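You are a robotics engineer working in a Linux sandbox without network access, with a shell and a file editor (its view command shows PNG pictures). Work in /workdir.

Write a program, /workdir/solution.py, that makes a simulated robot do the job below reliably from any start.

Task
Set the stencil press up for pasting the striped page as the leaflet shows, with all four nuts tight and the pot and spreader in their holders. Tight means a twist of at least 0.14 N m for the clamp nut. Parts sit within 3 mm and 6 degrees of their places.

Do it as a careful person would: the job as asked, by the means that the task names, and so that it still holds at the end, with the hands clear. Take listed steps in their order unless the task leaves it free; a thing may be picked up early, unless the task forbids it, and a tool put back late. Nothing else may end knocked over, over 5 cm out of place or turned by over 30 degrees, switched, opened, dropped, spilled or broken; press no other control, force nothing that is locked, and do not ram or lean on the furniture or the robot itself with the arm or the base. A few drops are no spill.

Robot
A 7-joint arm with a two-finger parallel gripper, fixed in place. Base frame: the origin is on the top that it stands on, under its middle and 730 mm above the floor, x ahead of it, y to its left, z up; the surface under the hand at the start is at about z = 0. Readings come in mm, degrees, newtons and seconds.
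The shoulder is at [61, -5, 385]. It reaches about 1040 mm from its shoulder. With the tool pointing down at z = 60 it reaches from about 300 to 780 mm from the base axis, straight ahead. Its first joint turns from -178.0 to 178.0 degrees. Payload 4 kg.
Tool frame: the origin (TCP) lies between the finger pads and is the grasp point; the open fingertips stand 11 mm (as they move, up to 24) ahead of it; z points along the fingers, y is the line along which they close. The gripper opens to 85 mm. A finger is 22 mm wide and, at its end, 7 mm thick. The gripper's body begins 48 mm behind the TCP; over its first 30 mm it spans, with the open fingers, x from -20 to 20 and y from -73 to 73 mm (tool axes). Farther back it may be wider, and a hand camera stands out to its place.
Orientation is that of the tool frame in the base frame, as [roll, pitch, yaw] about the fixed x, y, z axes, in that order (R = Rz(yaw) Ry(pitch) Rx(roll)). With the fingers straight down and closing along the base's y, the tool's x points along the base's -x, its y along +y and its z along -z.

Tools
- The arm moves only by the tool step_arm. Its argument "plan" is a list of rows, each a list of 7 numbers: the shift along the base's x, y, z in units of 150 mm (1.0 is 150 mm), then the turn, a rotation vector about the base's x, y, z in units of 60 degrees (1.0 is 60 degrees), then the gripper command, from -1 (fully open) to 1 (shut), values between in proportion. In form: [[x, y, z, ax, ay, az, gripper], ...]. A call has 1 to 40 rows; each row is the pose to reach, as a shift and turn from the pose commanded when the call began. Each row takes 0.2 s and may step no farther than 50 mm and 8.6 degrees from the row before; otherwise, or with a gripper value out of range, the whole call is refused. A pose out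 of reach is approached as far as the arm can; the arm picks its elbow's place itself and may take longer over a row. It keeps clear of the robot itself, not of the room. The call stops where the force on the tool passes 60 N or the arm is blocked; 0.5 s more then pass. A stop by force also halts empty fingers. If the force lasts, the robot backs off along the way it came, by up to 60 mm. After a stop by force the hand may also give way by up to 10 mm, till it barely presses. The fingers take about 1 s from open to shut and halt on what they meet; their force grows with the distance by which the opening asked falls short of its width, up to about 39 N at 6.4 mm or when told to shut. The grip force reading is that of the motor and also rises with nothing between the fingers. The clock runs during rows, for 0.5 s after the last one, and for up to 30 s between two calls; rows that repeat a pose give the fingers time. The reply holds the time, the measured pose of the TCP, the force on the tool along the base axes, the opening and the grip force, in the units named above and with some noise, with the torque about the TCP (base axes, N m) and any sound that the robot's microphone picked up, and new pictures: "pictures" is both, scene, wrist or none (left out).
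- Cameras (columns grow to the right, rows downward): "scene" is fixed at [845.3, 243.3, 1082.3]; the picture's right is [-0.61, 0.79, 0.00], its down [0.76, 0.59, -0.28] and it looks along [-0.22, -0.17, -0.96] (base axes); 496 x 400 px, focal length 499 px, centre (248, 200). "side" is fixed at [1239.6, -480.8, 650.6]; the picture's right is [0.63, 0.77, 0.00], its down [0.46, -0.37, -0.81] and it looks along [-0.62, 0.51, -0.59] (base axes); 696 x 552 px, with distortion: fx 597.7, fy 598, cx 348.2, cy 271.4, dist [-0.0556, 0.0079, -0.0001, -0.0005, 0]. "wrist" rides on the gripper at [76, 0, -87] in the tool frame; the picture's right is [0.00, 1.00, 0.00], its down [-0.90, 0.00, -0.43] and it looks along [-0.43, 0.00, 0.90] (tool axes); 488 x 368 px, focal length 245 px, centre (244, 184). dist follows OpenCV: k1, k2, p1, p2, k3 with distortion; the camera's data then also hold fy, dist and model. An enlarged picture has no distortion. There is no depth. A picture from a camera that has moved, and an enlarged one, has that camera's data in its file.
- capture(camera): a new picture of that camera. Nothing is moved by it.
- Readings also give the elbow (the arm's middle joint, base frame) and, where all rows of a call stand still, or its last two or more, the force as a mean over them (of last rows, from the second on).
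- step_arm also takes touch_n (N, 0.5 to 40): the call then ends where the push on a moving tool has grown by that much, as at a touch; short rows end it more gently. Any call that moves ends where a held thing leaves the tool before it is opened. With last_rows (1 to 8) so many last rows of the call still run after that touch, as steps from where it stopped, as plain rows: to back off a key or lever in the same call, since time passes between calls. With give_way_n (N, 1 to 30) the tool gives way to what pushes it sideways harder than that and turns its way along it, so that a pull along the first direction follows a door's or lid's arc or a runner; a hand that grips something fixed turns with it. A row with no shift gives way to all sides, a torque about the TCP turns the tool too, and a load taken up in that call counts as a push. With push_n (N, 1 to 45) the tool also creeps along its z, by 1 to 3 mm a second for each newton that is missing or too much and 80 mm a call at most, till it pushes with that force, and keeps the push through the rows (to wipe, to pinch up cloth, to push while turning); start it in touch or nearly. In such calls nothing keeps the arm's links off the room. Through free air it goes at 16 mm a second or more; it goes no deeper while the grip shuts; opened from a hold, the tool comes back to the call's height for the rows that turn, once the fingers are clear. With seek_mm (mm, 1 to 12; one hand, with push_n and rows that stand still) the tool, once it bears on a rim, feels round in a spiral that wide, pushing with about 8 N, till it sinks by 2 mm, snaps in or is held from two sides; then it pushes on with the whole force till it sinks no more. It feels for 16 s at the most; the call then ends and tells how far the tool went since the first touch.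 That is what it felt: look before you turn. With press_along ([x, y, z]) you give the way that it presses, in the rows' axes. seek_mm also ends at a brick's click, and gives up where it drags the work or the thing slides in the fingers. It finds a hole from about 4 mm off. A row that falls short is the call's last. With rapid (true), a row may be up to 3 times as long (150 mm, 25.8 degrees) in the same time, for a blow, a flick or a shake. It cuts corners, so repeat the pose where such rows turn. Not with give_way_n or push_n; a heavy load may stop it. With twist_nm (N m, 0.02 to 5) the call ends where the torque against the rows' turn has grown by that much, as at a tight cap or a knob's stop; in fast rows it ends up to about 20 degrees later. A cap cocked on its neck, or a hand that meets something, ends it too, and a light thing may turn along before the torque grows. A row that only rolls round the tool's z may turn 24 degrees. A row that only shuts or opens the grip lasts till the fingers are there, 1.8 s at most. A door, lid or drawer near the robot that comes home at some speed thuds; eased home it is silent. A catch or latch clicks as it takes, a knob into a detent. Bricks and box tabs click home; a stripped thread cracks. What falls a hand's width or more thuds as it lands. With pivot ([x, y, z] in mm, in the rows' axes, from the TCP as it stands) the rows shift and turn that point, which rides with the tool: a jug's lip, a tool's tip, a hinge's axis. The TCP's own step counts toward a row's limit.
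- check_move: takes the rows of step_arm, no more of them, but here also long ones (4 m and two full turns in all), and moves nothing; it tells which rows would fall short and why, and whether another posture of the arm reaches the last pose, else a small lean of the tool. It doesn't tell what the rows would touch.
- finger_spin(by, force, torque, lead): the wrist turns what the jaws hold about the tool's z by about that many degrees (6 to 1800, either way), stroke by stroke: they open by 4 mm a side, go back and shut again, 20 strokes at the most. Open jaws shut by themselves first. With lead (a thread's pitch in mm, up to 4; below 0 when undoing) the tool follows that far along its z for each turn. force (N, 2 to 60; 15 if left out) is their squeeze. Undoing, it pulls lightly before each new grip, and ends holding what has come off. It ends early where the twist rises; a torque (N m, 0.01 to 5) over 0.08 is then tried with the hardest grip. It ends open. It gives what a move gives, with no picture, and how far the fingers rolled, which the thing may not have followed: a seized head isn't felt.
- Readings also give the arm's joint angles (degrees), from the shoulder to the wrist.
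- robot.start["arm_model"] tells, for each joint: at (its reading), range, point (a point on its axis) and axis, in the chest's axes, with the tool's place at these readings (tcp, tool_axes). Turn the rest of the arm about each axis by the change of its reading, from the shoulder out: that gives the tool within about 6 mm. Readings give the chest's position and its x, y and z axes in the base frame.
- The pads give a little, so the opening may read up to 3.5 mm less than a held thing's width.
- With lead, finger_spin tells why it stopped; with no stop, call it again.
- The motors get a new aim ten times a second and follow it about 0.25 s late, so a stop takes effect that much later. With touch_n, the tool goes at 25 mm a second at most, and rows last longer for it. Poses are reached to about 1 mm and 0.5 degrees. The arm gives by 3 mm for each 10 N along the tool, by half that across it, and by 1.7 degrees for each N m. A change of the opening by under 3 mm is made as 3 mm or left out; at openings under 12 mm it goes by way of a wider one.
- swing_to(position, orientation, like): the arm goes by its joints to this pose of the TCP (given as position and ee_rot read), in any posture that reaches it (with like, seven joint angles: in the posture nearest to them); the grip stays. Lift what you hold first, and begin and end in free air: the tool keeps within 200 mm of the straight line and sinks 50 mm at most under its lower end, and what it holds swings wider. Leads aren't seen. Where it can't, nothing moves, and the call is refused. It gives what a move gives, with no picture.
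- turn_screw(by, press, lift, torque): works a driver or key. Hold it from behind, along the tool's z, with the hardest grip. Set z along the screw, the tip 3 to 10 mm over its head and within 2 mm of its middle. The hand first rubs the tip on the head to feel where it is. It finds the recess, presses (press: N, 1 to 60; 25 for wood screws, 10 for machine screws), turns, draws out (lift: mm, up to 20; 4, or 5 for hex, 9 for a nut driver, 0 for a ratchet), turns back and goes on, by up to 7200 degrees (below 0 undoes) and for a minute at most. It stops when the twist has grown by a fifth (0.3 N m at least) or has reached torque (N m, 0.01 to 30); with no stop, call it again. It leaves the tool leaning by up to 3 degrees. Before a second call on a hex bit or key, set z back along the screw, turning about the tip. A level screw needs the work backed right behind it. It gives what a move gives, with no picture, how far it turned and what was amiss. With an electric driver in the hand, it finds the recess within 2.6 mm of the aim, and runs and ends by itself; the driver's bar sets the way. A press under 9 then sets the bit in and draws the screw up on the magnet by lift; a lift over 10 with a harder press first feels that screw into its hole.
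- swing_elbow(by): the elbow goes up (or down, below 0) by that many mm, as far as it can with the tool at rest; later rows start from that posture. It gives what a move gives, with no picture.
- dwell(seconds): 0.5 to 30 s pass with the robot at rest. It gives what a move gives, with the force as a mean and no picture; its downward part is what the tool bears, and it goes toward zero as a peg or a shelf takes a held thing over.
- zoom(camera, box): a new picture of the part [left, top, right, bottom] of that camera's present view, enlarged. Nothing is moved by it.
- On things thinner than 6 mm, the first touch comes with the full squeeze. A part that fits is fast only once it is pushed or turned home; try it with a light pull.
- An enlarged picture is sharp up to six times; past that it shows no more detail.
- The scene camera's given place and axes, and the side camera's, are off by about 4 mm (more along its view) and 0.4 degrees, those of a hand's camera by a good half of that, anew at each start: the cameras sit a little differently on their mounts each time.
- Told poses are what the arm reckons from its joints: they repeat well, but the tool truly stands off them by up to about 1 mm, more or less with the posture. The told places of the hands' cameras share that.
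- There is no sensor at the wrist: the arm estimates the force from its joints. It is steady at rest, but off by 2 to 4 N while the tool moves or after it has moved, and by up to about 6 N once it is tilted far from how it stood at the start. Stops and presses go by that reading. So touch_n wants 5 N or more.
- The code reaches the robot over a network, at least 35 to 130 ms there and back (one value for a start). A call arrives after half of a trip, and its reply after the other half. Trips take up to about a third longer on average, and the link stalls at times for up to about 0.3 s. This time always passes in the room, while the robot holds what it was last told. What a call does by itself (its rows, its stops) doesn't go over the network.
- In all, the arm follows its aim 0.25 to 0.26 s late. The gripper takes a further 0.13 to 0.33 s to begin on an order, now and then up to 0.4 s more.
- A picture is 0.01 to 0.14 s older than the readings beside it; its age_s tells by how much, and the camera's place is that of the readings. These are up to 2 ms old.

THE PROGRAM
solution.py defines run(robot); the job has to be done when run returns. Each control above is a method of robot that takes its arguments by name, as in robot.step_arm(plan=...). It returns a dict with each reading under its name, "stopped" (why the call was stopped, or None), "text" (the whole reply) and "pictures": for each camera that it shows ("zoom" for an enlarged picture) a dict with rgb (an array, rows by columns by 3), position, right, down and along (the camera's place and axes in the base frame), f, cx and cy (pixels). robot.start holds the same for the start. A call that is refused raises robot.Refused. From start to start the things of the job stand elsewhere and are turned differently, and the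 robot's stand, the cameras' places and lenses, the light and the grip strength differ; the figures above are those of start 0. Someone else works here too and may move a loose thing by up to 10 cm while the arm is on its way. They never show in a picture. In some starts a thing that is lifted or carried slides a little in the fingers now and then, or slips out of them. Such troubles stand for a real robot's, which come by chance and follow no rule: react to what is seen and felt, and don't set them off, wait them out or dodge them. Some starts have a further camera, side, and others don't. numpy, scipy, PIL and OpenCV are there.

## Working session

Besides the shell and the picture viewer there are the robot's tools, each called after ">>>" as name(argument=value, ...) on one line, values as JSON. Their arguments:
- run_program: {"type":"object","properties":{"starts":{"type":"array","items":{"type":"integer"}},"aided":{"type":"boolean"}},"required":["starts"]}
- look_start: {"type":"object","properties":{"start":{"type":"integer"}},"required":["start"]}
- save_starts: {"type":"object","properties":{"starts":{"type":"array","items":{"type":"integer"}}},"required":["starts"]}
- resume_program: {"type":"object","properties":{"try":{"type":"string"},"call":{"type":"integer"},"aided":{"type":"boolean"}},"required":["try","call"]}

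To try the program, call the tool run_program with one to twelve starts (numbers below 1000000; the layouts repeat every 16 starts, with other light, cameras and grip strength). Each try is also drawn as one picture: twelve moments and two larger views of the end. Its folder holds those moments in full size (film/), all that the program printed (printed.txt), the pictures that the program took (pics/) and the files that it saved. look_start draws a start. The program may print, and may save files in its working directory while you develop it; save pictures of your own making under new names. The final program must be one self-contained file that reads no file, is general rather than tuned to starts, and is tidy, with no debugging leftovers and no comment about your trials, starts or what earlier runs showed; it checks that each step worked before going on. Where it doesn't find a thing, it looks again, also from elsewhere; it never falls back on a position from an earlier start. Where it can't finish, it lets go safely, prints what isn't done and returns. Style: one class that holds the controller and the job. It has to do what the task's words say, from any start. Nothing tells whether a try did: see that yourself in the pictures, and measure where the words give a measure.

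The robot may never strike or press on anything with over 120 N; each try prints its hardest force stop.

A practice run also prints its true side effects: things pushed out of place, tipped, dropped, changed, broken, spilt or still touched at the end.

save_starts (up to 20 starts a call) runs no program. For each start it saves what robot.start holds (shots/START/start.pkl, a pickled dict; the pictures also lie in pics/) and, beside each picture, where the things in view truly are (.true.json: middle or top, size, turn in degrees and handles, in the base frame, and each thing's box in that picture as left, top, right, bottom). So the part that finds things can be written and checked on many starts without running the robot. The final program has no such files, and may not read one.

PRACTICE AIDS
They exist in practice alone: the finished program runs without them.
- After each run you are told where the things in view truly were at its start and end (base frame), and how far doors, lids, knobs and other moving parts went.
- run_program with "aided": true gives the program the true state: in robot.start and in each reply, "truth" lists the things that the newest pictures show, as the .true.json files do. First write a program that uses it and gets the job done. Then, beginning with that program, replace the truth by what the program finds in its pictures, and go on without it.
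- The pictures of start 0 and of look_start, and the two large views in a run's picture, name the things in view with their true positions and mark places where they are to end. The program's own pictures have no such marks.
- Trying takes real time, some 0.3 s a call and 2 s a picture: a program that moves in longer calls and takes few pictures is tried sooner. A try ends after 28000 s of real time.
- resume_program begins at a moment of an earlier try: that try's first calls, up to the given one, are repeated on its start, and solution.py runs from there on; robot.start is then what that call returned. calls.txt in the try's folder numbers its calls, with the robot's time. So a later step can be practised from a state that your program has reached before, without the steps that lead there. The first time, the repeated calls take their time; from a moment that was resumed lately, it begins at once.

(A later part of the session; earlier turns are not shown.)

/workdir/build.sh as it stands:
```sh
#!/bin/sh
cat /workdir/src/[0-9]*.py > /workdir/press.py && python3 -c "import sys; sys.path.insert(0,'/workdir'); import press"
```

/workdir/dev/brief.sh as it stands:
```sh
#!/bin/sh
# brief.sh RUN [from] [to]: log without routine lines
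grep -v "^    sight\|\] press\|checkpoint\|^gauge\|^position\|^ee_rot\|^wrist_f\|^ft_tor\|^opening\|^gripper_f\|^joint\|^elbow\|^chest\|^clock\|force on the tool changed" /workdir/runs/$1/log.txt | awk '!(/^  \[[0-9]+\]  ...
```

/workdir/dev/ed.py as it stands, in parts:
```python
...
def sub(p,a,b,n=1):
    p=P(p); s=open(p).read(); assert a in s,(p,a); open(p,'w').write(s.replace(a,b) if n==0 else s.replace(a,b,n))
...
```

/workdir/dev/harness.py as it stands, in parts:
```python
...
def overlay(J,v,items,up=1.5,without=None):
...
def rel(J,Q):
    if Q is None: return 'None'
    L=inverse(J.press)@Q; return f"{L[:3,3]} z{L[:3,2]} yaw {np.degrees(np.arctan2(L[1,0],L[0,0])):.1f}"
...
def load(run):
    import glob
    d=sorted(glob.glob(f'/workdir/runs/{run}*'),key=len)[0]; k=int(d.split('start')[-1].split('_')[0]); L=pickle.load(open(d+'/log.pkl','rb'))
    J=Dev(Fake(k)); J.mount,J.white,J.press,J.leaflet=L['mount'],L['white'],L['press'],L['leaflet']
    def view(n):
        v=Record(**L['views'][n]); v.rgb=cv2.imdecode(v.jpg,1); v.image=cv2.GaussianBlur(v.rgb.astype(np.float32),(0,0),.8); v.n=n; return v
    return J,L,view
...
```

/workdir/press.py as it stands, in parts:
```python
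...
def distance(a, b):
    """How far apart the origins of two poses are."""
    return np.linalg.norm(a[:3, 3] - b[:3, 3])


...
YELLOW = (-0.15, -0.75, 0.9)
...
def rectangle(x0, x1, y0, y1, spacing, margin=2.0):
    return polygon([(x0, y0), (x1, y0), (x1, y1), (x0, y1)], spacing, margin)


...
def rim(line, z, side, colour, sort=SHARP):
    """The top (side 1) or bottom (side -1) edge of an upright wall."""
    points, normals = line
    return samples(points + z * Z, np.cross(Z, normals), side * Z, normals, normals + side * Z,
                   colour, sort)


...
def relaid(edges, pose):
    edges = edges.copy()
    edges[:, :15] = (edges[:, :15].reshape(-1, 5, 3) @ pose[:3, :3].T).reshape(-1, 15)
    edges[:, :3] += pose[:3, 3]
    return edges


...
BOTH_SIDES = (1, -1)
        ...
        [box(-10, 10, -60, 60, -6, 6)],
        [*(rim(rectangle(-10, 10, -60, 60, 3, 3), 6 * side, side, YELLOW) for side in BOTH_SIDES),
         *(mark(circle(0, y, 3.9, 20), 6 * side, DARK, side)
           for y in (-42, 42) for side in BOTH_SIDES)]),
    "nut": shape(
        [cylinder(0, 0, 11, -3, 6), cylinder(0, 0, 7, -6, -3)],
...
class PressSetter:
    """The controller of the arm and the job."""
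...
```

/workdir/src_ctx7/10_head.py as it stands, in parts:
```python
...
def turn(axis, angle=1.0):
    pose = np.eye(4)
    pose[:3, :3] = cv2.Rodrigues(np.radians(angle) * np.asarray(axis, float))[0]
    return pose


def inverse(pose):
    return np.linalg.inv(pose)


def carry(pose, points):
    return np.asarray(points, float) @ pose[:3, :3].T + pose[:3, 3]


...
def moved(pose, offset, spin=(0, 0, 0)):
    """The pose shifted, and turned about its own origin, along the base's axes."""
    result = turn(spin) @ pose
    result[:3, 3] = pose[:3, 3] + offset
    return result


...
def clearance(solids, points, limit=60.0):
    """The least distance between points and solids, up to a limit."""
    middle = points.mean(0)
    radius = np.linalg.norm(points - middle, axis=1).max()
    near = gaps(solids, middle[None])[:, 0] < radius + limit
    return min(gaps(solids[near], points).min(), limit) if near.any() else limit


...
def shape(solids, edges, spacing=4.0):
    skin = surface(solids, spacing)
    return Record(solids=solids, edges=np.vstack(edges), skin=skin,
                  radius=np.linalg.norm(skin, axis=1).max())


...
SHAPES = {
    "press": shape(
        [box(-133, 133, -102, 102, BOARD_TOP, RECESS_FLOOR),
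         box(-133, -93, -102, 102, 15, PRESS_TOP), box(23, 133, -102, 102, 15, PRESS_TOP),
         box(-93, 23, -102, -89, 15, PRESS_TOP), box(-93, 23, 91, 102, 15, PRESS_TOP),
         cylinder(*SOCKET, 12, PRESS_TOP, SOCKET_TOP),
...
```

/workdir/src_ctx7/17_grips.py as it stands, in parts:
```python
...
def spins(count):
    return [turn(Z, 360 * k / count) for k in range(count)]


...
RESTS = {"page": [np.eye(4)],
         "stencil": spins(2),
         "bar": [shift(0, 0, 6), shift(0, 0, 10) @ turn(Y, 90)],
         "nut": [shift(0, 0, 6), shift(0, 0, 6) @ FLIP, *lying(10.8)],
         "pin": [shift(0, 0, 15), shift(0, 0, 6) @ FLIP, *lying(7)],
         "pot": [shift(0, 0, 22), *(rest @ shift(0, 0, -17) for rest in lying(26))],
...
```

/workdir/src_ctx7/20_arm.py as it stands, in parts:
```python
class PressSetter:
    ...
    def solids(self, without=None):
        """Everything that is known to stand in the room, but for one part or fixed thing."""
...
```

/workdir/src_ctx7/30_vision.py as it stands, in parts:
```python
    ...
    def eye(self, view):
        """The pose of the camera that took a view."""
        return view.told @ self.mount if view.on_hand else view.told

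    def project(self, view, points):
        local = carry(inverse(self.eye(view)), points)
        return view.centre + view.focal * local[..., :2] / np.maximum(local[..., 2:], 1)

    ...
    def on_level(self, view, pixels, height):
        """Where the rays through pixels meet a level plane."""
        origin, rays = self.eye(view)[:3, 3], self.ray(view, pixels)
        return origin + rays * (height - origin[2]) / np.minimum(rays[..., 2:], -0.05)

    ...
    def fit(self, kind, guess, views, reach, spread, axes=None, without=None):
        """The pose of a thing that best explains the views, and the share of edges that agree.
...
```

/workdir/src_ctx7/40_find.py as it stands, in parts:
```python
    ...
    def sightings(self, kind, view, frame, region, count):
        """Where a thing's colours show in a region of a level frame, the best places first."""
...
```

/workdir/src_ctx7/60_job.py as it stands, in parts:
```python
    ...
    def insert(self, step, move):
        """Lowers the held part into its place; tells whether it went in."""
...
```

View /workdir/tmp/va.png

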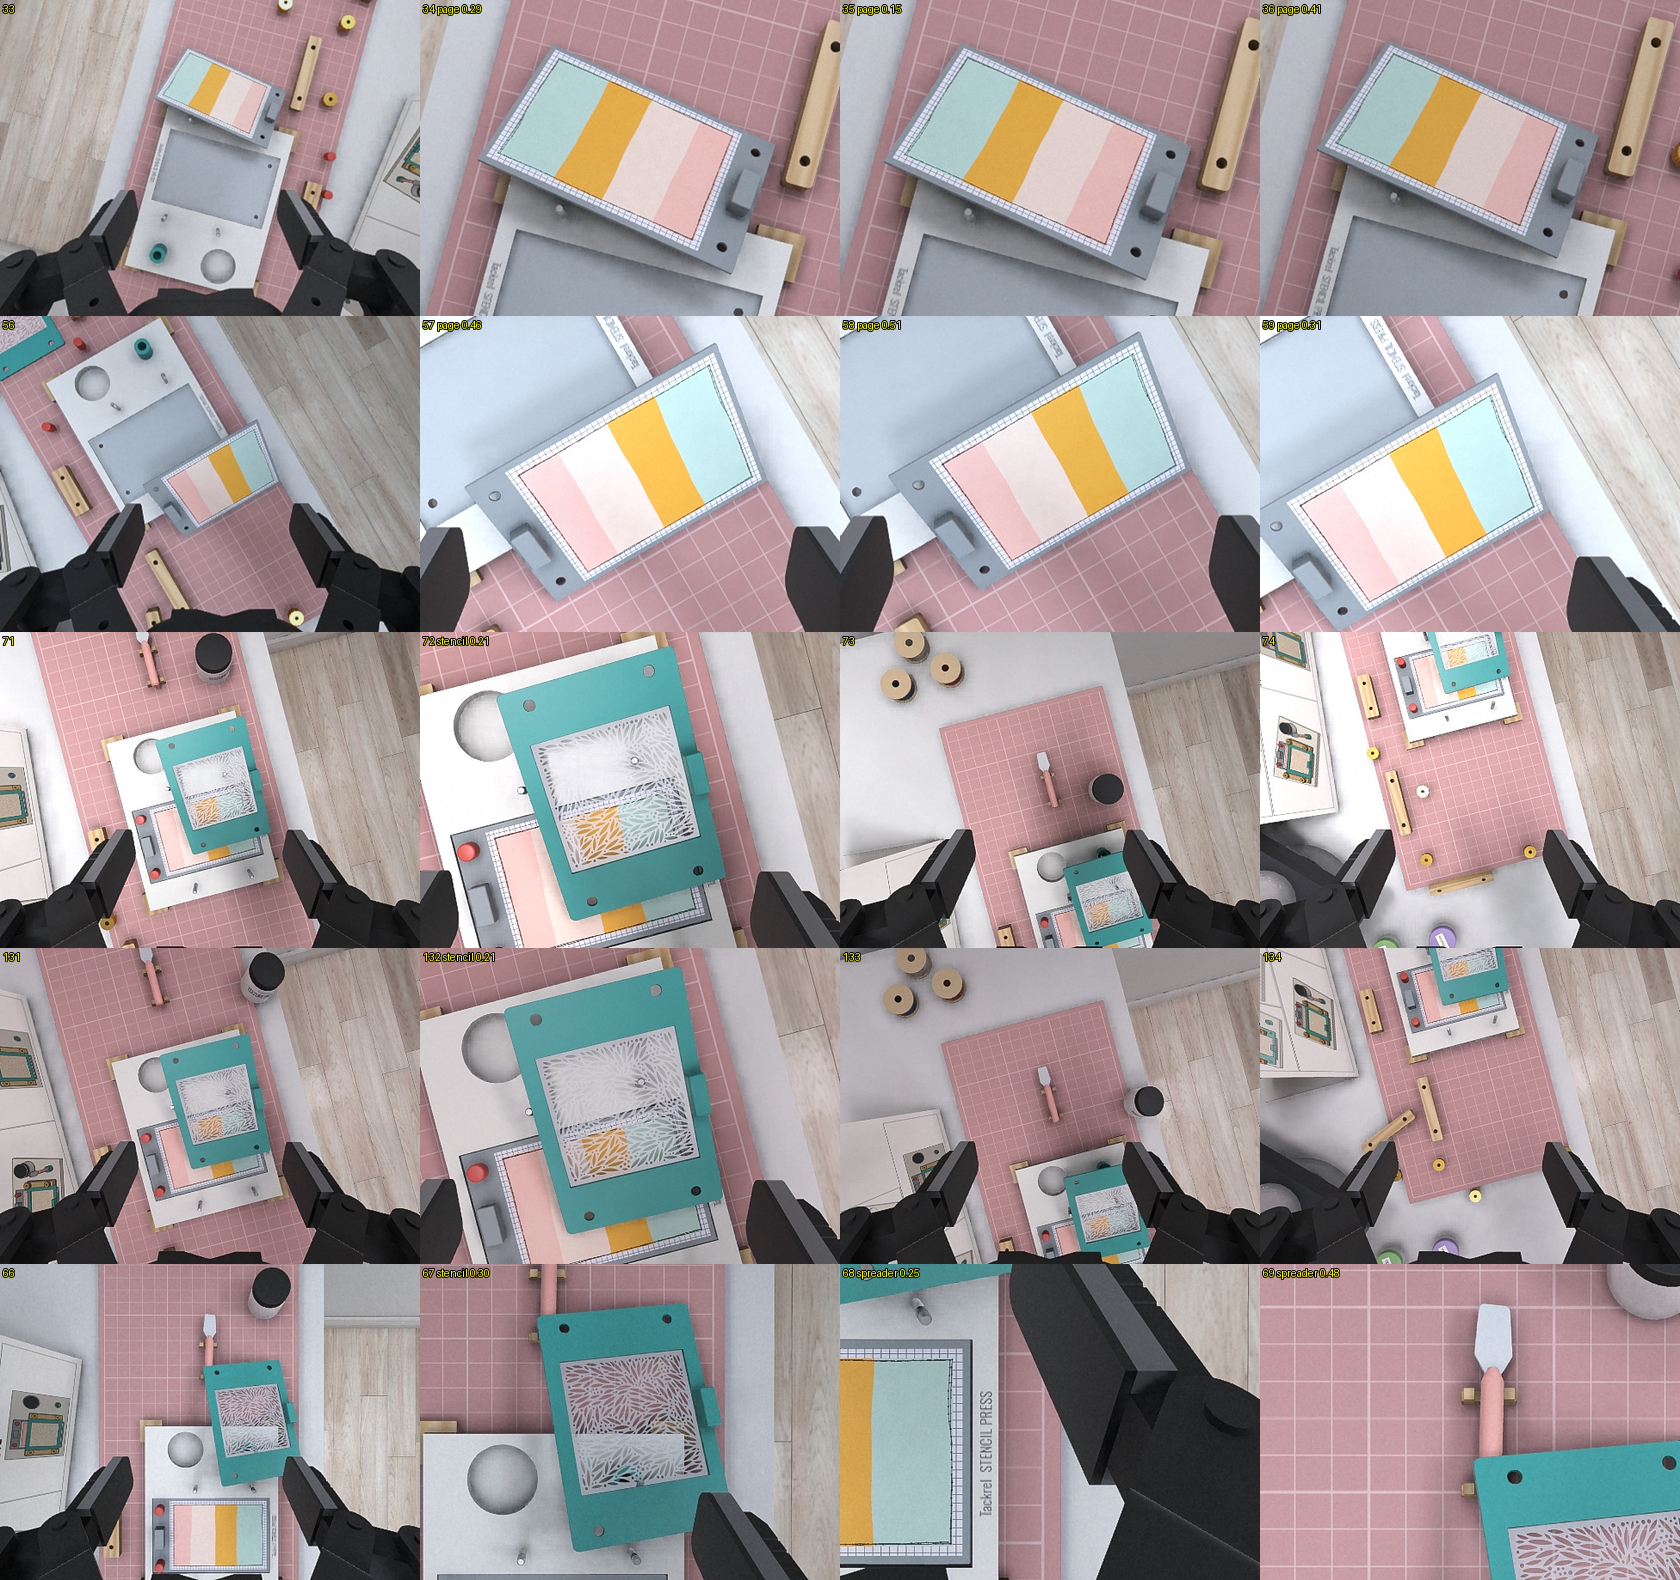

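```bash
cd /workdir && cat > dev/tilt.py <<'E'
import sys; sys.path.insert(0,'/workdir/dev')
from harness import *
import io,contextlib
CASES=[('026_start64','page',33,34),('026_start75','page',56,57),('026_start66','stencil',71,72),('026_start76','stencil',131,132),('026_start67','stencil',66,67)]
def setup(run,n):
    J,L,view=load(run); J.parts=[Record(kind=k,pose=p,failures=0) for k,p,h in L['views'][n]['parts']]; return J,L,view
if __name__=='__main__':
  for run,kind,a,b in CASES:
    J,L,view=setup(run,a); v,c=view(a),view(b)
    S=J.sightings(kind,v,J.press,(-400,400,-215,330),8)
    s=S[0]; print(run,rel(J,s))
    for reach,spread in ((14,(12,12,12,15,15,10)),(22,(15,15,20,20,20,10))):
      res=[]; t=time.time()
      pixel=J.project(v,s[:3,3]); base=moved(s,J.on_level(v,pixel,36)-s[:3,3])
      for rest in RESTS[kind]:
        for i,way in enumerate([np.eye(4)]+[sp@turn(Y,20)@inverse(sp) for sp in spins(6)]):
            p,sc=J.fit(kind,base@way@rest,[c],reach,spread)
            p,sc=J.fit(kind,p,[c],6,(5,5,5,10,10,10))
            res.append((round(sc,2),i,p))
      best=max(res,key=lambda r:r[0]); print('  ',reach,[r[0] for r in res],rel(J,best[2]),'clear',round(clearance(J.solids(),carry(best[2],SHAPES[kind].skin),20),1),round(time.time()-t,1))
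E
python3 dev/tilt.py
```

```text
    sight page 0.77 [-166.  -26.]
    sight page 0.68 [-169.  -20.]
    sight page 0.53 [-160.  -17.]
    sight page 0.45 [-172.  -74.]
026_start64 [-166.  -26.   11.] z[ 0. -0.  1.] yaw -12.0
   14 [np.float64(0.73), np.float64(0.4), np.float64(0.39), np.float64(0.5), np.float64(0.73), np.float64(0.73), np.float64(0.73)] [-161.22  -21.78   30.65] z[-0.32  0.06  0.95] yaw -8.8 clear 0.2 0.7
   22 [np.float64(0.73), np.float64(0.72), np.float64(0.72), np.float64(0.73), np.float64(0.73), np.float64(0.73), np.float64(0.73)] [-161.24  -21.76   30.56] z[-0.32  0.06  0.95] yaw -8.8 clear 0.2 0.7
    sight page 0.86 [-130.  -53.]
    sight page 0.71 [-136.  -47.]
    sight page 0.50 [-136. -101.]
    sight page 0.49 [-133.  -41.]
026_start75 [-130.  -53.   11.] z[0. 0. 1.] yaw -4.0
   14 [np.float64(0.95), np.float64(0.41), np.float64(0.52), np.float64(0.75), np.float64(0.95), np.float64(0.95), np.float64(0.41)] [-132.96  -49.03   35.61] z[-0.49  0.    0.87] yaw -0.0 clear -0.3 0.6
   22 [np.float64(0.95), np.float64(0.49), np.float64(0.56), np.float64(0.95), np.float64(0.95), np.float64(0.95), np.float64(0.95)] [-132.96  -49.02   35.61] z[-0.49  0.    0.87] yaw -0.0 clear -0.3 0.7
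    sight stencil 0.54 [ 23. -53.]
026_start66 [ 23. -53.  11.] z[ 0. -0.  1.] yaw 176.0
   14 [np.float64(0.84), np.float64(0.84), np.float64(0.84), np.float64(0.84), np.float64(0.84), np.float64(0.84), np.float64(0.84), np.float64(0.92), np.float64(0.92), np.float64(0.92), np.float64(0.92), np.float64(0.92), np.float64(0.92), np.float64(0.92)] [ 21.94 -43.12  43.39] z[-0.24 -0.    0.97] yaw 1.6 clear 0.4 1.4
   22 [np.float64(0.84), np.float64(0.84), np.float64(0.84), np.float64(0.84), np.float64(0.84), np.float64(0.84), np.float64(0.84), np.float64(0.92), np.float64(0.92), np.float64(0.92), np.float64(0.92), np.float64(0.92), np.float64(0.92), np.float64(0.92)] [ 21.94 -43.12  43.38] z[-0.24 -0.    0.97] yaw 1.6 clear 0.4 1.5
    sight stencil 0.57 [ 29. -50.]
026_start76 [ 29. -50.  11.] z[ 0. -0.  1.] yaw 172.0
   14 [np.float64(0.85), np.float64(0.85), np.float64(0.85), np.float64(0.85), np.float64(0.85), np.float64(0.85), np.float64(0.85), np.float64(0.92), np.float64(0.92), np.float64(0.92), np.float64(0.92), np.float64(0.92), np.float64(0.92), np.float64(0.92)] [ 26.23 -40.49  43.38] z[-0.24  0.01  0.97] yaw -1.2 clear 0.0 1.5
   22 [np.float64(0.85), np.float64(0.85), np.float64(0.85), np.float64(0.85), np.float64(0.85), np.float64(0.85), np.float64(0.85), np.float64(0.92), np.float64(0.92), np.float64(0.92), np.float64(0.92), np.float64(0.92), np.float64(0.92), np.float64(0.92)] [ 26.23 -40.49  43.38] z[-0.24  0.01  0.97] yaw -1.2 clear 0.0 1.5
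    sight stencil 0.72 [143. -62.]
026_start67 [143. -62.  11.] z[0. 0. 1.] yaw 8.0
   14 [np.float64(0.93), np.float64(0.93), np.float64(0.93), np.float64(0.93), np.float64(0.35), np.float64(0.93), np.float64(0.93), np.float64(0.87), np.float64(0.87), np.float64(0.87), np.float64(0.87), np.float64(0.37), np.float64(0.87), np.float64(0.87)] [144.38 -60.31  31.64] z[ 0.17 -0.14  0.97] yaw 9.1 clear -0.1 1.5
   22 [np.float64(0.93), np.float64(0.93), np.float64(0.93), np.float64(0.93), np.float64(0.93), np.float64(0.93), np.float64(0.93), np.float64(0.87), np.float64(0.87), np.float64(0.87), np.float64(0.87), np.float64(0.87), np.float64(0.87), np.float64(0.87)] [144.38 -60.31  31.63] z[ 0.17 -0.14  0.97] yaw 9.1 clear -0.1 1.4
```

```bash
cd /workdir && grep -h "\] stencil" runs/02[0-6]*/log.txt | grep -v inhand | awk '{print $3, $NF}' | awk '$1>0.7 && ($2>90 || $2<-90)' | head; echo; dev/brief.sh 026_start77 1 2000 | grep -n "DROP\|==\|FAILED" ; dev/brief.sh 026_start69 1 2000 | grep -n "DROP\|==\|FAILED"
```

```text
15:== page [-35. 1.] t=50.5
21:DROP page [-168.68 -44.1 101.14] z[0.06 0.03 1. ] yaw -0.0 t 69.3
36:== pin [-77. 78.] t=106.9
42:DROP pin [-96.45 95.26 79.38] z[ 0. -0. 1.] yaw -140.2 t 125.2
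56:== pin [ 7. 78.] t=167.0
67:== stencil [-35. -18.] t=195.5
75:DROP stencil [ 80.35 -27.37 84.25] z[0.03 0.07 1. ] yaw -0.0 t 218.2
93:== bar [-111. -18.] t=412.6
99:DROP bar [-166.75 -2.36 109.22] z[0.05 0.05 1. ] yaw 153.2 t 433.9
164:FAILED bar the bar could not be placed
165:== bar [ 41. -18.] t=986.8
230:FAILED bar the bar could not be placed
231:== nut [-111. 24.] t=1548.1
237:DROP nut [-125.16 29.3 69.78] z[ 0. -0. 1.] yaw -164.6 t 1565.6
260:== nut [ 41. -60.] t=1705.2
266:DROP nut [-34.48 6.97 69.98] z[-0. 0. 1.] yaw -138.9 t 1729.2
280:== nut [41. 24.] t=1796.6
295:== nut [-111. -60.] t=1841.3
306:== pot [97. 40.] t=1865.7
312:DROP pot [157.05 -17.02 85.38] z[-0. 0. 1.] yaw -104.8 t 1887.6
327:== spreader [ 97. -55.] t=1942.3
333:DROP spreader [ 385.74 -274.42 142.16] z[-0.18 0.74 0.64] yaw 171.8 t 1975.7
345:FAILED spreader no spreader was found
15:== page [-35. 1.] t=50.6
21:DROP page [-41.04 -21.29 85.88] z[-0.03 0.05 1. ] yaw 0.1 t 69.6
35:== pin [-77. 78.] t=110.9
41:DROP pin [-110.52 84.57 95.29] z[-0.03 0.06 1. ] yaw -65.4 t 130.1
55:== pin [ 7. 78.] t=176.9
66:== stencil [-35. -18.] t=212.6
72:DROP stencil [ 11.96 -34.47 93.84] z[-0.03 0.06 1. ] yaw 0.1 t 233.1
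86:== bar [-111. -18.] t=275.3
92:DROP bar [-172.96 -0.78 88.89] z[-0.01 0.06 1. ] yaw 168.8 t 295.4
106:== bar [ 41. -18.] t=341.7
117:== nut [-111. 24.] t=374.4
123:DROP nut [-133.61 -58.41 94.8 ] z[-0.02 0.07 1. ] yaw -89.6 t 393.1
137:== nut [ 41. -60.] t=435.7
143:DROP nut [-154.76 -104.04 70.26] z[-0. 0. 1.] yaw -112.0 t 453.9
157:== nut [41. 24.] t=495.4
168:== nut [-111. -60.] t=526.4
179:== pot [97. 40.] t=561.8
185:DROP pot [169.16 -32.61 117.17] z[-0.02 -0.03 1. ] yaw -110.2 t 588.7
200:== spreader [ 97. -55.] t=632.8
214:DROP spreader [102.87 -61.19 113.33] z[-0.01 0.03 1. ] yaw -179.9 t 718.0
226:FAILED spreader no spreader was found
```

```bash
cd /workdir && dev/brief.sh 026_start77 75 130; echo ......; dev/brief.sh 026_start69 200 230; grep -h "\] stencil" runs/025*/log.txt | grep -v inhand | head -20
```

```text
DROP stencil [ 80.35 -27.37 84.25] z[0.03 0.07 1. ] yaw -0.0 t 218.2
The stencil slipped out of the fingers.
 ANEW t 222.0
 [70] spreader 0.69 [137.81 65.21 30.77] z[-0.01 1. 0.03] yaw -179.2
 [92] spreader 0.88 [239.65 5.39 20.68] z[1. 0. 0.] yaw 90.0
 ANEW t 304.1
 ANEW t 374.2
 [134] stencil 0.83 [ 81.27 -37.73 39.29] z[0.15 0.02 0.99] yaw -0.5
MOVE stencil t=379.6 cost 3.0 stage False from tilt 21 post [29. 60. 80. 16. 55. 20.] to tilt 20 post [14. 67. 65. 13. 64. 36.] grip [-49.54 0. 47.99]
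 [135] stencil 0.90 [ 81.85 -37.79 41.64] z[ 0.13 -0. 0.99] yaw -0.5
MOVE stencil t=387.9 cost 2.7 stage False from tilt 21 post [28. 60. 78. 15. 58. 20.] to tilt 20 post [14. 67. 65. 13. 64. 36.] grip [-49.54 0. 47.99]
 [136] stencil 0.93 [ 81.66 -38.01 41.13] z[0.13 0.01 0.99] yaw -0.4
 gripped t=394.4 op 29.9 gf 29.5 
 [137] stencil 0.92 [-35.04 -17.6 63.55] z[0. 0. 1.] yaw 0.2 inhand d [-0.19 0.05 0.02] [ 0.11 -0.1 -0.27]
 [138] stencil 0.89 [-35.1 -17.93 51.75] z[ 0. -0. 1.] yaw 0.2 inhand d [-0.08 0.02 -0.07] [-0.05 -0.11 -0.05]
 lined up t=403.9 op 29.9 gf 30.1 off [-0.45 -0.14 26.85]
 lowered t=409.4 op 29.9 gf 30.0 off [ 0.15 0.06 -0.25]
 [139] stencil 0.91 [-34.68 -17.92 21.84] z[-0. 0. 1.] yaw 0.2
== bar [-111. -18.] t=412.6
MOVE bar t=412.6 cost 0.8 stage False from tilt 0 post [-20. 62. 77. 0. 41. -25.] to tilt 0 post [-3. 57. 87. 0. 36. 48.] grip [ 0. -0. 21.02]
 [140] bar 0.92 [-234.67 95.37 13.97] z[-0. 0. 1.] yaw 90.1
MOVE bar t=419.8 cost 0.8 stage False from tilt 0 post [-20. 62. 77. 0. 41. -25.] to tilt 0 post [-3. 57. 87. 0. 36. 48.] grip [ 0. -0. 21.02]
 [141] bar 0.90 [-234.57 95.63 13.97] z[-0. 0. 1.] yaw 90.2
 gripped t=426.9 op 20.0 gf 30.1 
DROP bar [-166.75 -2.36 109.22] z[0.05 0.05 1. ] yaw 153.2 t 433.9
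The bar slipped out of the fingers.
 ANEW t 437.9
 [152] bar 0.64 [-178.19 2.34 17.98] z[-0.91 0.42 -0. ] yaw -76.3
 [156] bar 0.75 [-177.32 2.66 17.98] z[-0.91 0.42 -0. ] yaw -74.7
MOVE bar t=459.4 cost 55.2 stage True [-340. -80. 21.] z[-0.46 -0.45 0.77] yaw -135.1 from tilt 0 post [-9. 61. 78. -0. 42. 29.] to tilt 50 post [-16. 70. 90. -13. -28. -76.] grip [ 0. -0. 2
 ANEW t 465.5
 [168] bar 0.65 [-178.25 2.37 17.98] z[-0.91 0.42 -0. ] yaw -76.1
 [172] bar 0.79 [-177.77 2.96 17.98] z[-0.91 0.42 -0. ] yaw -75.3
MOVE bar t=486.8 cost 56.5 stage True [-340. -80. 21.] z[-0.46 -0.45 0.77] yaw -135.1 from tilt 0 post [ -9. 61. 78. -0. 42. -151.] to tilt 50 post [-16. 70. 90. -13. -28. -76.] grip [ 0. -0
 ANEW t 500.1
 [184] bar 0.66 [-178.3 2.58 17.98] z[-0.91 0.42 -0. ] yaw -75.9
 [189] bar 0.77 [-177.79 2.81 17.98] z[-0.91 0.42 -0. ] yaw -75.0
MOVE bar t=526.4 cost 59.2 stage True [-340. -80. 21.] z[-0.46 -0.45 0.77] yaw -135.1 from tilt 0 post [-9. 61. 78. -0. 42. 29.] to tilt 50 post [-16. 70. 90. -13. -28. -76.] grip [ 0. -0. 2
 ANEW t 534.8
 [201] bar 0.66 [-178.38 2.3 17.98] z[-0.91 0.42 -0. ] yaw -76.6
 [205] bar 0.76 [-177.57 2.9 17.98] z[-0.91 0.42 -0. ] yaw -74.9
MOVE bar t=556.4 cost 60.5 stage True [-340. -80. 21.] z[-0.46 -0.45 0.77] yaw -135.1 from tilt 0 post [ -9. 61. 78. -0. 42. -151.] to tilt 50 post [-16. 70. 90. -13. -28. -76.] grip [ 0. -0
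 ANEW t 569.9
 [217] bar 0.69 [-178.13 2.35 17.98] z[-0.91 0.42 -0. ] yaw -75.7
 [224] bar 0.76 [-177.77 2.9 17.98] z[-0.91 0.42 -0. ] yaw -75.0
MOVE bar t=598.1 cost 63.2 stage True [-340. -80. 21.] z[-0.46 -0.45 0.77] yaw -135.1 from tilt 0 post [-9. 61. 78. -0. 42. 29.] to tilt 50 post [-16. 70. 90. -13. -28. -76.] grip [ 0. -0. 2
 ANEW t 606.7
 [236] bar 0.61 [-177.93 2.33 17.98] z[-0.91 0.42 -0. ] yaw -75.9
 [239] bar 0.75 [-177.68 2.49 17.98] z[-0.91 0.42 -0. ] yaw -74.9
MOVE bar t=627.7 cost 64.5 stage True [-340. -80. 21.] z[-0.46 -0.45 0.77] yaw -135.1 from tilt 0 post [ -9. 61. 77. -0. 42. -151.] to tilt 50 post [-16. 70. 90. -13. -28. -76.] grip [ 0. -0
 ANEW t 641.2
 [251] bar 0.65 [-177.81 2.32 17.98] z[-0.91 0.42 -0. ] yaw -76.3
 [258] bar 0.75 [-177.72 2.91 17.98] z[-0.91 0.42 -0. ] yaw -74.8
MOVE bar t=668.8 cost 67.2 stage True [-340. -80. 21.] z[-0.46 -0.45 0.77] yaw -135.1 from tilt 0 post [-9. 61. 78. -0. 42. 29.] to tilt 50 post [-16. 70. 90. -13. -28. -76.] grip [ 0. -0. 2
 ANEW t 677.4
 [270] bar 0.64 [-178.05 2.76 17.98] z[-0.91 0.42 -0. ] yaw -76.4
......
== spreader [ 97. -55.] t=632.8
MOVE spreader t=632.8 cost 13.9 stage True [320. 120. 13.5] z[-0.97 0.26 0. ] yaw -105.1 from tilt 5 post [ 8. 59. 83. -3. 34. -144.] to tilt 5 post [23. 66. 66. 1. 53. 7.] grip [ 1.99 -0. 2
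 [146] spreader 0.92 [240.17 5.42 20.65] z[ 1. -0. -0.] yaw 89.9
MOVE spreader t=650.1 cost 14.4 stage True [320. 120. 13.5] z[-0.97 0.26 0. ] yaw -105.1 from tilt 0 post [ 9. 61. 78. -0. 41. -144.] to tilt 0 post [23. 64. 73. -0. 44. 7.] grip [-2. -0. 21
 [147] spreader 0.88 [240.17 5.54 20.65] z[ 1. 0. -0.] yaw 90.0
 gripped t=661.5 op 11.6 gf 25.0 
 [148] spreader 0.54 [318.73 119.41 69.63] z[-0.97 0.25 0. ] yaw -104.6 inhand d [-0.2 0.18 -0.01] [-1.4 0.01 -0.38]
 put down t=680.2 op 11.6 gf 24.7 touch 
 [149] spreader 0.86 [319.05 120.81 13.62] z[-0.96 0.27 0. ] yaw -105.5
MOVE spreader t=683.3 cost 8.2 stage False from tilt 55 post [ 18. 72. 122. -13. -67. 14.] to tilt 35 post [-16. 76. 45. -25. 87. -40.] grip [-6.85 -0. 23.73]
 [150] spreader 0.76 [321.13 120.06 13.62] z[-0.96 0.27 0. ] yaw -105.5
MOVE spreader t=693.7 cost 8.2 stage False from tilt 55 post [ 18. 72. 122. -12. -67. 13.] to tilt 35 post [-16. 76. 45. -25. 87. -40.] grip [-6.85 -0. 23.73]
 [151] spreader 0.67 [320.49 120.45 13.62] z[-0.96 0.27 0. ] yaw -105.6
 gripped t=702.0 op 12.1 gf 24.2 
DROP spreader [102.87 -61.19 113.33] z[-0.01 0.03 1. ] yaw -179.9 t 718.0
The spreader slipped out of the fingers.
 ANEW t 721.9
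 [241] spreader 0.56 [ 79.49 106.39 22.88] z[ 1. -0.03 0.01] yaw 87.4
 pinched t=822.7 op 0.0 gf 18.8 
 pinched t=833.0 op 0.0 gf 20.4 
 ANEW t 836.5
 [333] spreader 0.56 [ 79.29 106.24 22.16] z[ 1. -0.02 -0.01] yaw 89.6
 pinched t=926.0 op 0.0 gf 20.4 
 pinched t=935.2 op 0.0 gf 20.4 
 ANEW t 938.5
 [432] spreader 0.63 [137.78 -43.78 28.45] z[ 0.05 1. -0.06] yaw 177.1
FAILED spreader no spreader was found
Not done: placing the spreader.
  [7] stencil 0.93 [269.88 110.18   7.94] z[0. 0. 1.] yaw 0.0
  [90] stencil 0.97 [269.99 110.56   7.94] z[0. 0. 1.] yaw -0.0
  [91] stencil 0.95 [270.2  110.61   7.94] z[0. 0. 1.] yaw -0.0
  [94] stencil 0.94 [-35.25 -18.27  21.44] z[0. 0. 1.] yaw 0.1
  [7] stencil 0.95 [269.67 110.2    7.99] z[-0.  0.  1.] yaw 0.0
  [46] stencil 0.95 [269.55 109.67   7.99] z[-0.  0.  1.] yaw -0.0
  [47] stencil 0.95 [269.63 109.32   7.99] z[-0.  0.  1.] yaw -0.0
  [49] stencil 0.98 [269.23 107.62   7.99] z[-0.  0.  1.] yaw 0.2
  [51] stencil 0.95 [269.11 107.43   7.99] z[-0.  0.  1.] yaw 0.1
  [52] stencil 0.27 [269.29 107.37   7.99] z[-0.  0.  1.] yaw 0.5
  [54] stencil 0.96 [316.38  96.7    7.99] z[-0.  0.  1.] yaw 0.6
  [56] stencil 0.97 [316.85  96.37   7.99] z[-0.  0.  1.] yaw 0.5
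  [57] stencil 0.94 [316.56  96.16   7.99] z[-0.  0.  1.] yaw 0.5
  [60] stencil 0.90 [-35.13 -18.16  22.5 ] z[-0.    0.01  1.  ] yaw -0.1
  [7] stencil 0.94 [269.77 108.49   7.86] z[0. 0. 1.] yaw -0.1
  [54] stencil 0.97 [270.29 108.64   7.86] z[0. 0. 1.] yaw -0.0
  [55] stencil 0.95 [270.55 108.85   7.86] z[0. 0. 1.] yaw -0.1
  [58] stencil 0.97 [-34.94 -18.52  21.68] z[0. 0. 1.] yaw -0.2
  [7] stencil 0.93 [270.68 109.88   7.92] z[0. 0. 1.] yaw 0.0
  [71] stencil 0.95 [269.81 109.25   7.92] z[0. 0. 1.] yaw -0.0
```

```bash
cd /workdir && python3 dev/harness.py 026_start77 142,143,144,152,155,156,157,158 4 480 && cp tmp/v.png tmp/v1.png && python3 dev/harness.py 026_start69 152-155 4 480 && python3 -c "
import cv2,numpy as np
cv2.imwrite('tmp/va.png',np.vstack([cv2.imread('tmp/v1.png'),cv2.imread('tmp/v.png')]))"; grep -A22 "^DROP bar" runs/026_start77/log.txt | cut -c1-150 | head -40;  grep -A42 "^DROP spreader" runs/026_start69/log.txt | cut -c1-150
```

```text
DROP bar [-166.75   -2.36  109.22] z[0.05 0.05 1.  ] yaw 153.2 t 433.9
The bar slipped out of the fingers.
  ANEW t 437.9
    sight bar 0.99 [-356.95  187.  ]
    sight bar 0.79 [-176.95    3.  ]
    sight bar 0.68 [-14.95 153.  ]
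    sight bar 0.50 [-148.95   65.  ]
    sight bar 0.40 [-288.95  181.  ]
    sight bar 0.38 [-82.95 165.  ]
    sight bar 0.38 [-424.95  197.  ]
    sight bar 0.37 [-24.95 -17.  ]
  [143] bar 0.28 [-174.48    0.49   20.06] z[-0.69  0.31  0.65] yaw 154.3
  [144] bar 0.00 [-144.52   67.01   13.98] z[-0.  0.  1.] yaw 155.1
  [145] bar 0.09 [-286.44  170.58   32.48] z[ 0.12  0.98 -0.14] yaw -88.9
  [146] bar 0.04 [-416.48  187.87   26.99] z[-0.15 -0.32  0.93] yaw 82.3
  [147] bar 0.18 [-27.1  -17.65  35.69] z[-0.01  0.31  0.95] yaw 98.8
    sight bar 0.55 [492. 167.]
    sight bar 0.36 [490.  99.]
  [149] bar 0.10 [495.82 163.92   5.98] z[-0.  0.  1.] yaw -8.7
  [150] bar 0.04 [490.75  94.12  12.73] z[ 0.39 -0.06  0.92] yaw -0.2
    sight bar 0.87 [-176.    5.]
    sight bar 0.81 [-370.  189.]
    sight bar 0.69 [-38. 155.]
DROP spreader [102.87 -61.19 113.33] z[-0.01  0.03  1.  ] yaw -179.9 t 718.0
The spreader slipped out of the fingers.
  ANEW t 721.9
    sight spreader 0.98 [154.01 -36.5 ]
    sight spreader 0.98 [145.01  61.  ]
    sight spreader 0.97 [ 62.51 170.5 ]
    sight spreader 0.95 [139.01 -38.  ]
    sight spreader 0.94 [-34.99 142.  ]
    sight spreader 0.94 [  68.51 -111.5 ]
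    sight spreader 0.92 [ 98.51 176.5 ]
    sight spreader 0.91 [284.51 127.  ]
  [153] spreader 0.45 [154.06 -30.31  13.66] z[-0.14  0.99 -0.  ] yaw -171.9
  [154] spreader 0.22 [140.5   62.28  13.65] z[ 0.17 -0.98  0.  ] yaw 9.9
  [155] spreader 0.42 [137.11 -37.28  27.14] z[0.07 1.   0.03] yaw 176.0
  [156] spreader 0.26 [  72.13 -103.07   13.68] z[ 1. -0. -0.] yaw 89.9
    sight spreader 0.97 [155.56 -37.82]
    sight spreader 0.93 [ 112.06 -115.82]
    sight spreader 0.93 [140.56 -46.82]
    sight spreader 0.92 [  79.06 -115.82]
    sight spreader 0.89 [221.56   8.68]
    sight spreader 0.89 [136.06 -25.82]
    sight spreader 0.85 [157.06  34.18]
    sight spreader 0.84 [ 73.06 -99.32]
  [158] spreader 0.06 [159.59 -37.69  13.66] z[ 0.01  1.   -0.  ] yaw 179.7
  [159] spreader 0.00 [ 112.06 -115.82   18.  ] z[-0. -0.  1.] yaw 156.0
  [160] spreader 0.08 [142.4  -49.08  13.66] z[-0.51 -0.86  0.  ] yaw -31.0
  [161] spreader 0.03 [  83.86 -109.41   13.68] z[ 0.9   0.43 -0.  ] yaw 115.7
  [162] spreader 0.16 [221.96   3.66  20.39] z[0.22 0.98 0.04] yaw 167.5
  [163] spreader 0.09 [139.38 -20.86  13.66] z[-0.71 -0.7   0.  ] yaw -45.5
  [164] spreader 0.11 [156.21  31.25  13.65] z[-0.83  0.55 -0.  ] yaw -123.5
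  [165] spreader 0.00 [ 73.06 -99.32  18.  ] z[-0. -0.  1.] yaw 60.0
    sight spreader 1.01 [147.5  64. ]
    sight spreader 1.00 [155. -32.]
    sight spreader 0.95 [ 84.5 109. ]
    sight spreader 0.94 [ 21.5 106. ]
    sight spreader 0.94 [141.5 -47. ]
    sight spreader 0.90 [137. -26.]
    sight spreader 0.90 [  71.  -111.5]
    sight spreader 0.90 [  24.5 -108.5]
  [167] spreader 0.36 [145.55  61.79  13.65] z[ 0.04 -1.    0.  ] yaw 2.3
  [168] spreader 0.40 [154.44 -29.69  13.66] z[-0.17  0.98 -0.  ] yaw -170.0
  [169] spreader 0.24 [ 94.95 109.09  27.56] z[-0.98 -0.19 -0.06] yaw -79.0
  [170] spreader 0.12 [142.94 -47.87  13.66] z[-0.45 -0.9   0.  ] yaw -26.5
```

View /workdir/tmp/va.png

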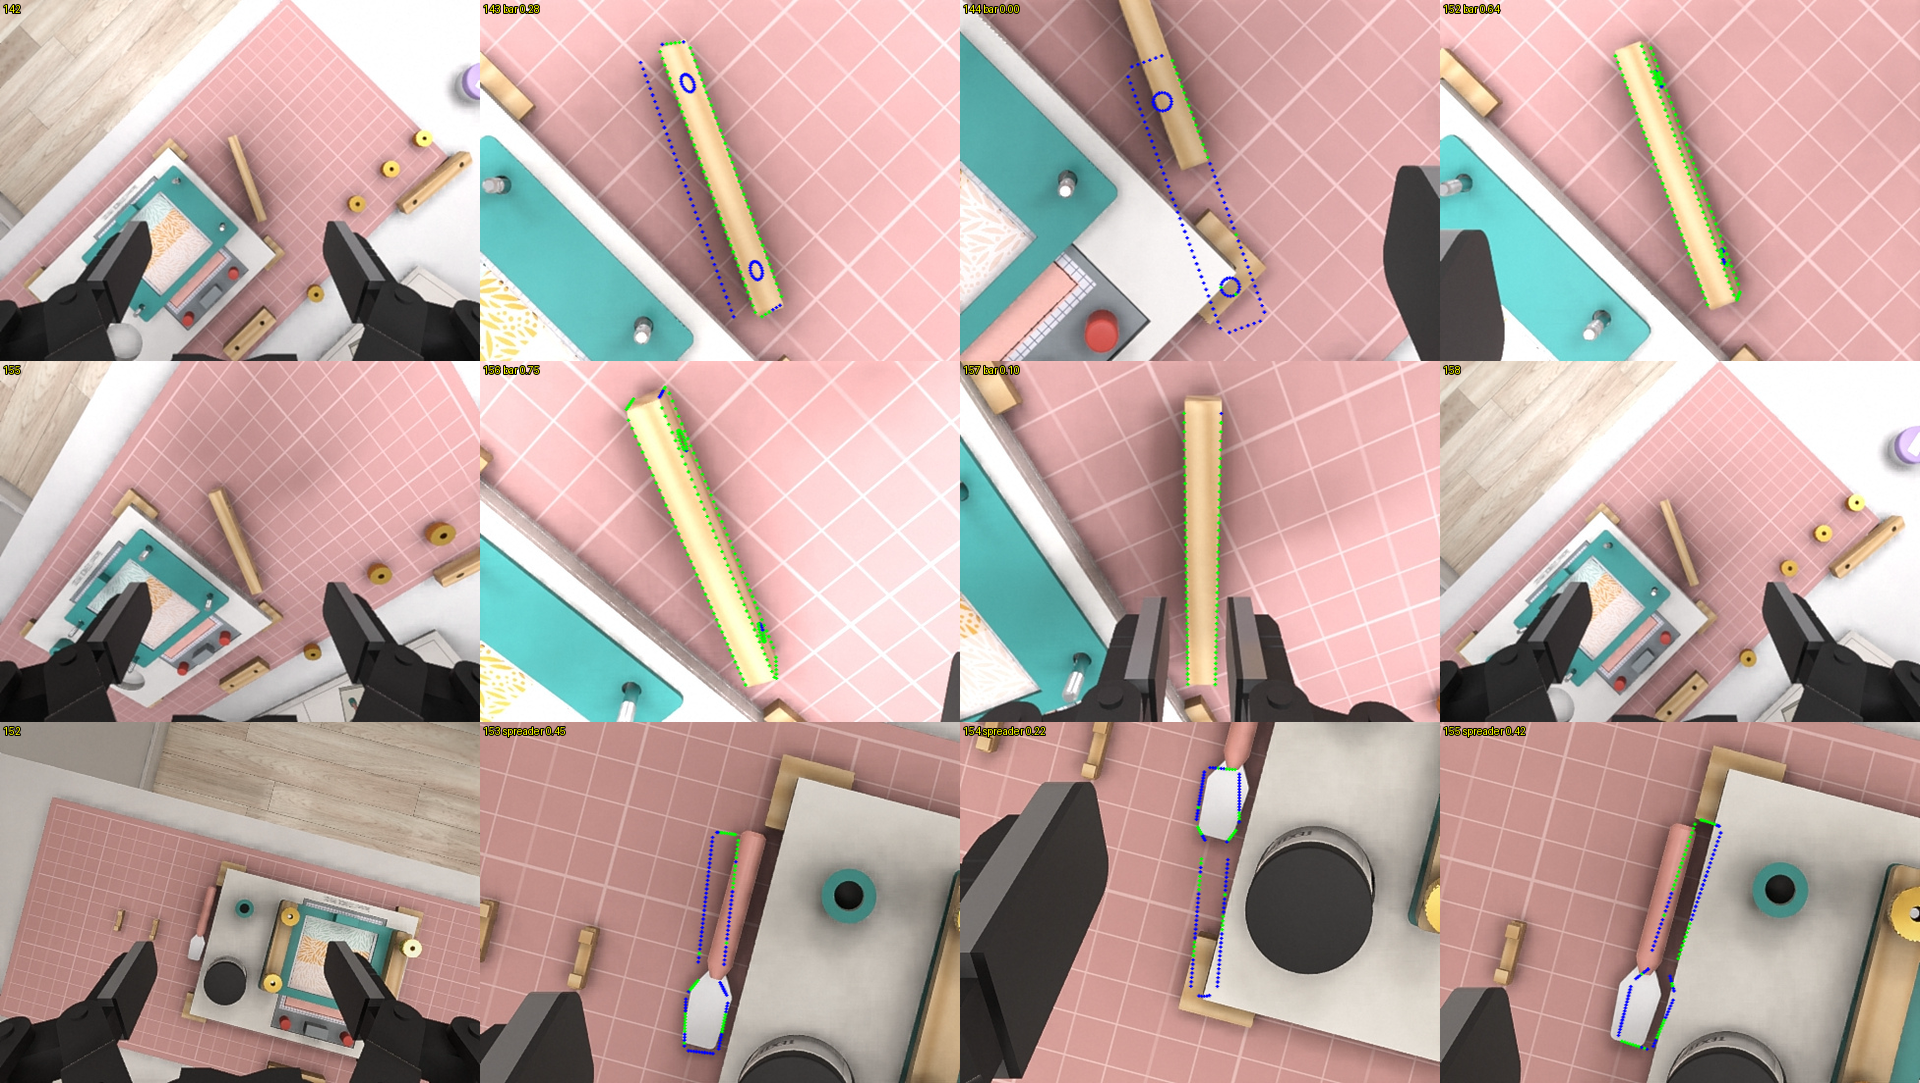

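```bash
cd /workdir && cat > tmp/e.py <<'E'
import sys; sys.path.insert(0,'/workdir/dev')
from ed import *
sub('10','''        [*(rim(rectangle(-10, 10, -60, 60, 3, 3), 6 * side, side, YELLOW) for side in BOTH_SIDES),
''','''        [*(rim(rectangle(-10, 10, -60, 60, 3, 3), 6 * side, side, YELLOW) for side in BOTH_SIDES),
         *(relaid(rim(rectangle(-10, 10, -6, 6, 1.5, 1.5), 60 * side, side, YELLOW), turn(X, 90))
           for side in BOTH_SIDES),
''')
E
cat dev/ed.py; cp press.py tmp/press_old.py; python3 tmp/e.py; ./build.sh; cat > dev/rescore.py <<'E'
"""re-fit logged sightings of a kind with old and new module"""
import sys; sys.path.insert(0,'/workdir/dev'); sys.path.insert(0,'/workdir/tmp')
from harness import *
import press_old as O, glob, os
kind=sys.argv[1]; rows=[]
for d in sorted(glob.glob('/workdir/runs/025_*'))[:6]+['/workdir/runs/026_start77']:
    J,L,view=load(os.path.basename(d)); K=O.PressSetter(J.robot); K.mount,K.white,K.press,K.leaflet=J.mount,J.white,J.press,J.leaflet
    for n,k,pose,score,held in L['log'][:400]:
        if k!=kind or (score<.5 and n!=157) or n>260: continue
        v=view(n); out=[]
        for M in (K,J):
            M.parts=[Record(kind=a,pose=p) for a,p,h in L['views'][n]['parts'] if not h and not (a==kind and distance(p,pose)<60)]
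            p,s=M.fit(kind,pose,[v],3,(0.5,.5,.5,1,1,1) if held else (3,3,.01,.01,.01,5)); out+=[s,p]
        rows.append((held,out[0],out[2],distance(out[1],out[3])))
        if abs(out[0]-out[2])>.12 or rows[-1][3]>.3: print(os.path.basename(d),n,held,np.round(rows[-1][1:],2))
R=np.array(rows,float)
for h in (0,1): print(h,(R[:,0]==h).sum(),R[R[:,0]==h,1:].mean(0),R[R[:,0]==h,1:].min(0))
E
python3 dev/rescore.py bar
```

```text
def P(p):
    import glob
    return p if p.startswith('/') else glob.glob(f'/workdir/src/{p}*.py')[0]
def sub(p,a,b,n=1):
    p=P(p); s=open(p).read(); assert a in s,(p,a); open(p,'w').write(s.replace(a,b) if n==0 else s.replace(a,b,n))
def cut(p,a,b,new):
    p=P(p); s=open(p).read(); i=s.index(a); j=s.index(b,i) if b else len(s); open(p,'w').write(s[:i]+new+s[j:])
025_start54 41 False [0.8  0.66 0.04]
026_start77 157 False [0.09 0.58 0.02]
0 75 [0.86 0.85 0.04] [0.09 0.58 0.  ]
1 26 [0.89 0.87 0.06] [0.84 0.79 0.01]
```

```bash
cd /workdir && python3 dev/harness.py 026_start77 157,143 2 800 && cp tmp/v.png tmp/v1.png && python3 - <<'E'
import sys; sys.path.insert(0,'/workdir/dev')
from tilt import *
J,L,view=setup('026_start64',33); v,c=view(33),view(34)
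s=J.sightings('page',v,J.press,(-400,400,-215,330),8)[0]
base=moved(s,J.on_level(v,J.project(v,s[:3,3]),36)-s[:3,3])
p,sc=J.fit('page',base,[c],22,(15,15,20,20,20,10)); p,sc=J.fit('page',p,[c],6,(5,5,5,10,10,10)); print(sc)
im=overlay(J,c,[('page',p)],1600/488)[200:1100]
a=cv2.imread('tmp/v1.png'); cv2.imwrite('tmp/va.png',np.vstack([a,im[:,:a.shape[1]]]))
E
```

```text
    sight page 0.77 [-166.  -26.]
    sight page 0.68 [-169.  -20.]
    sight page 0.53 [-160.  -17.]
    sight page 0.45 [-172.  -74.]
0.7259344243088095
```

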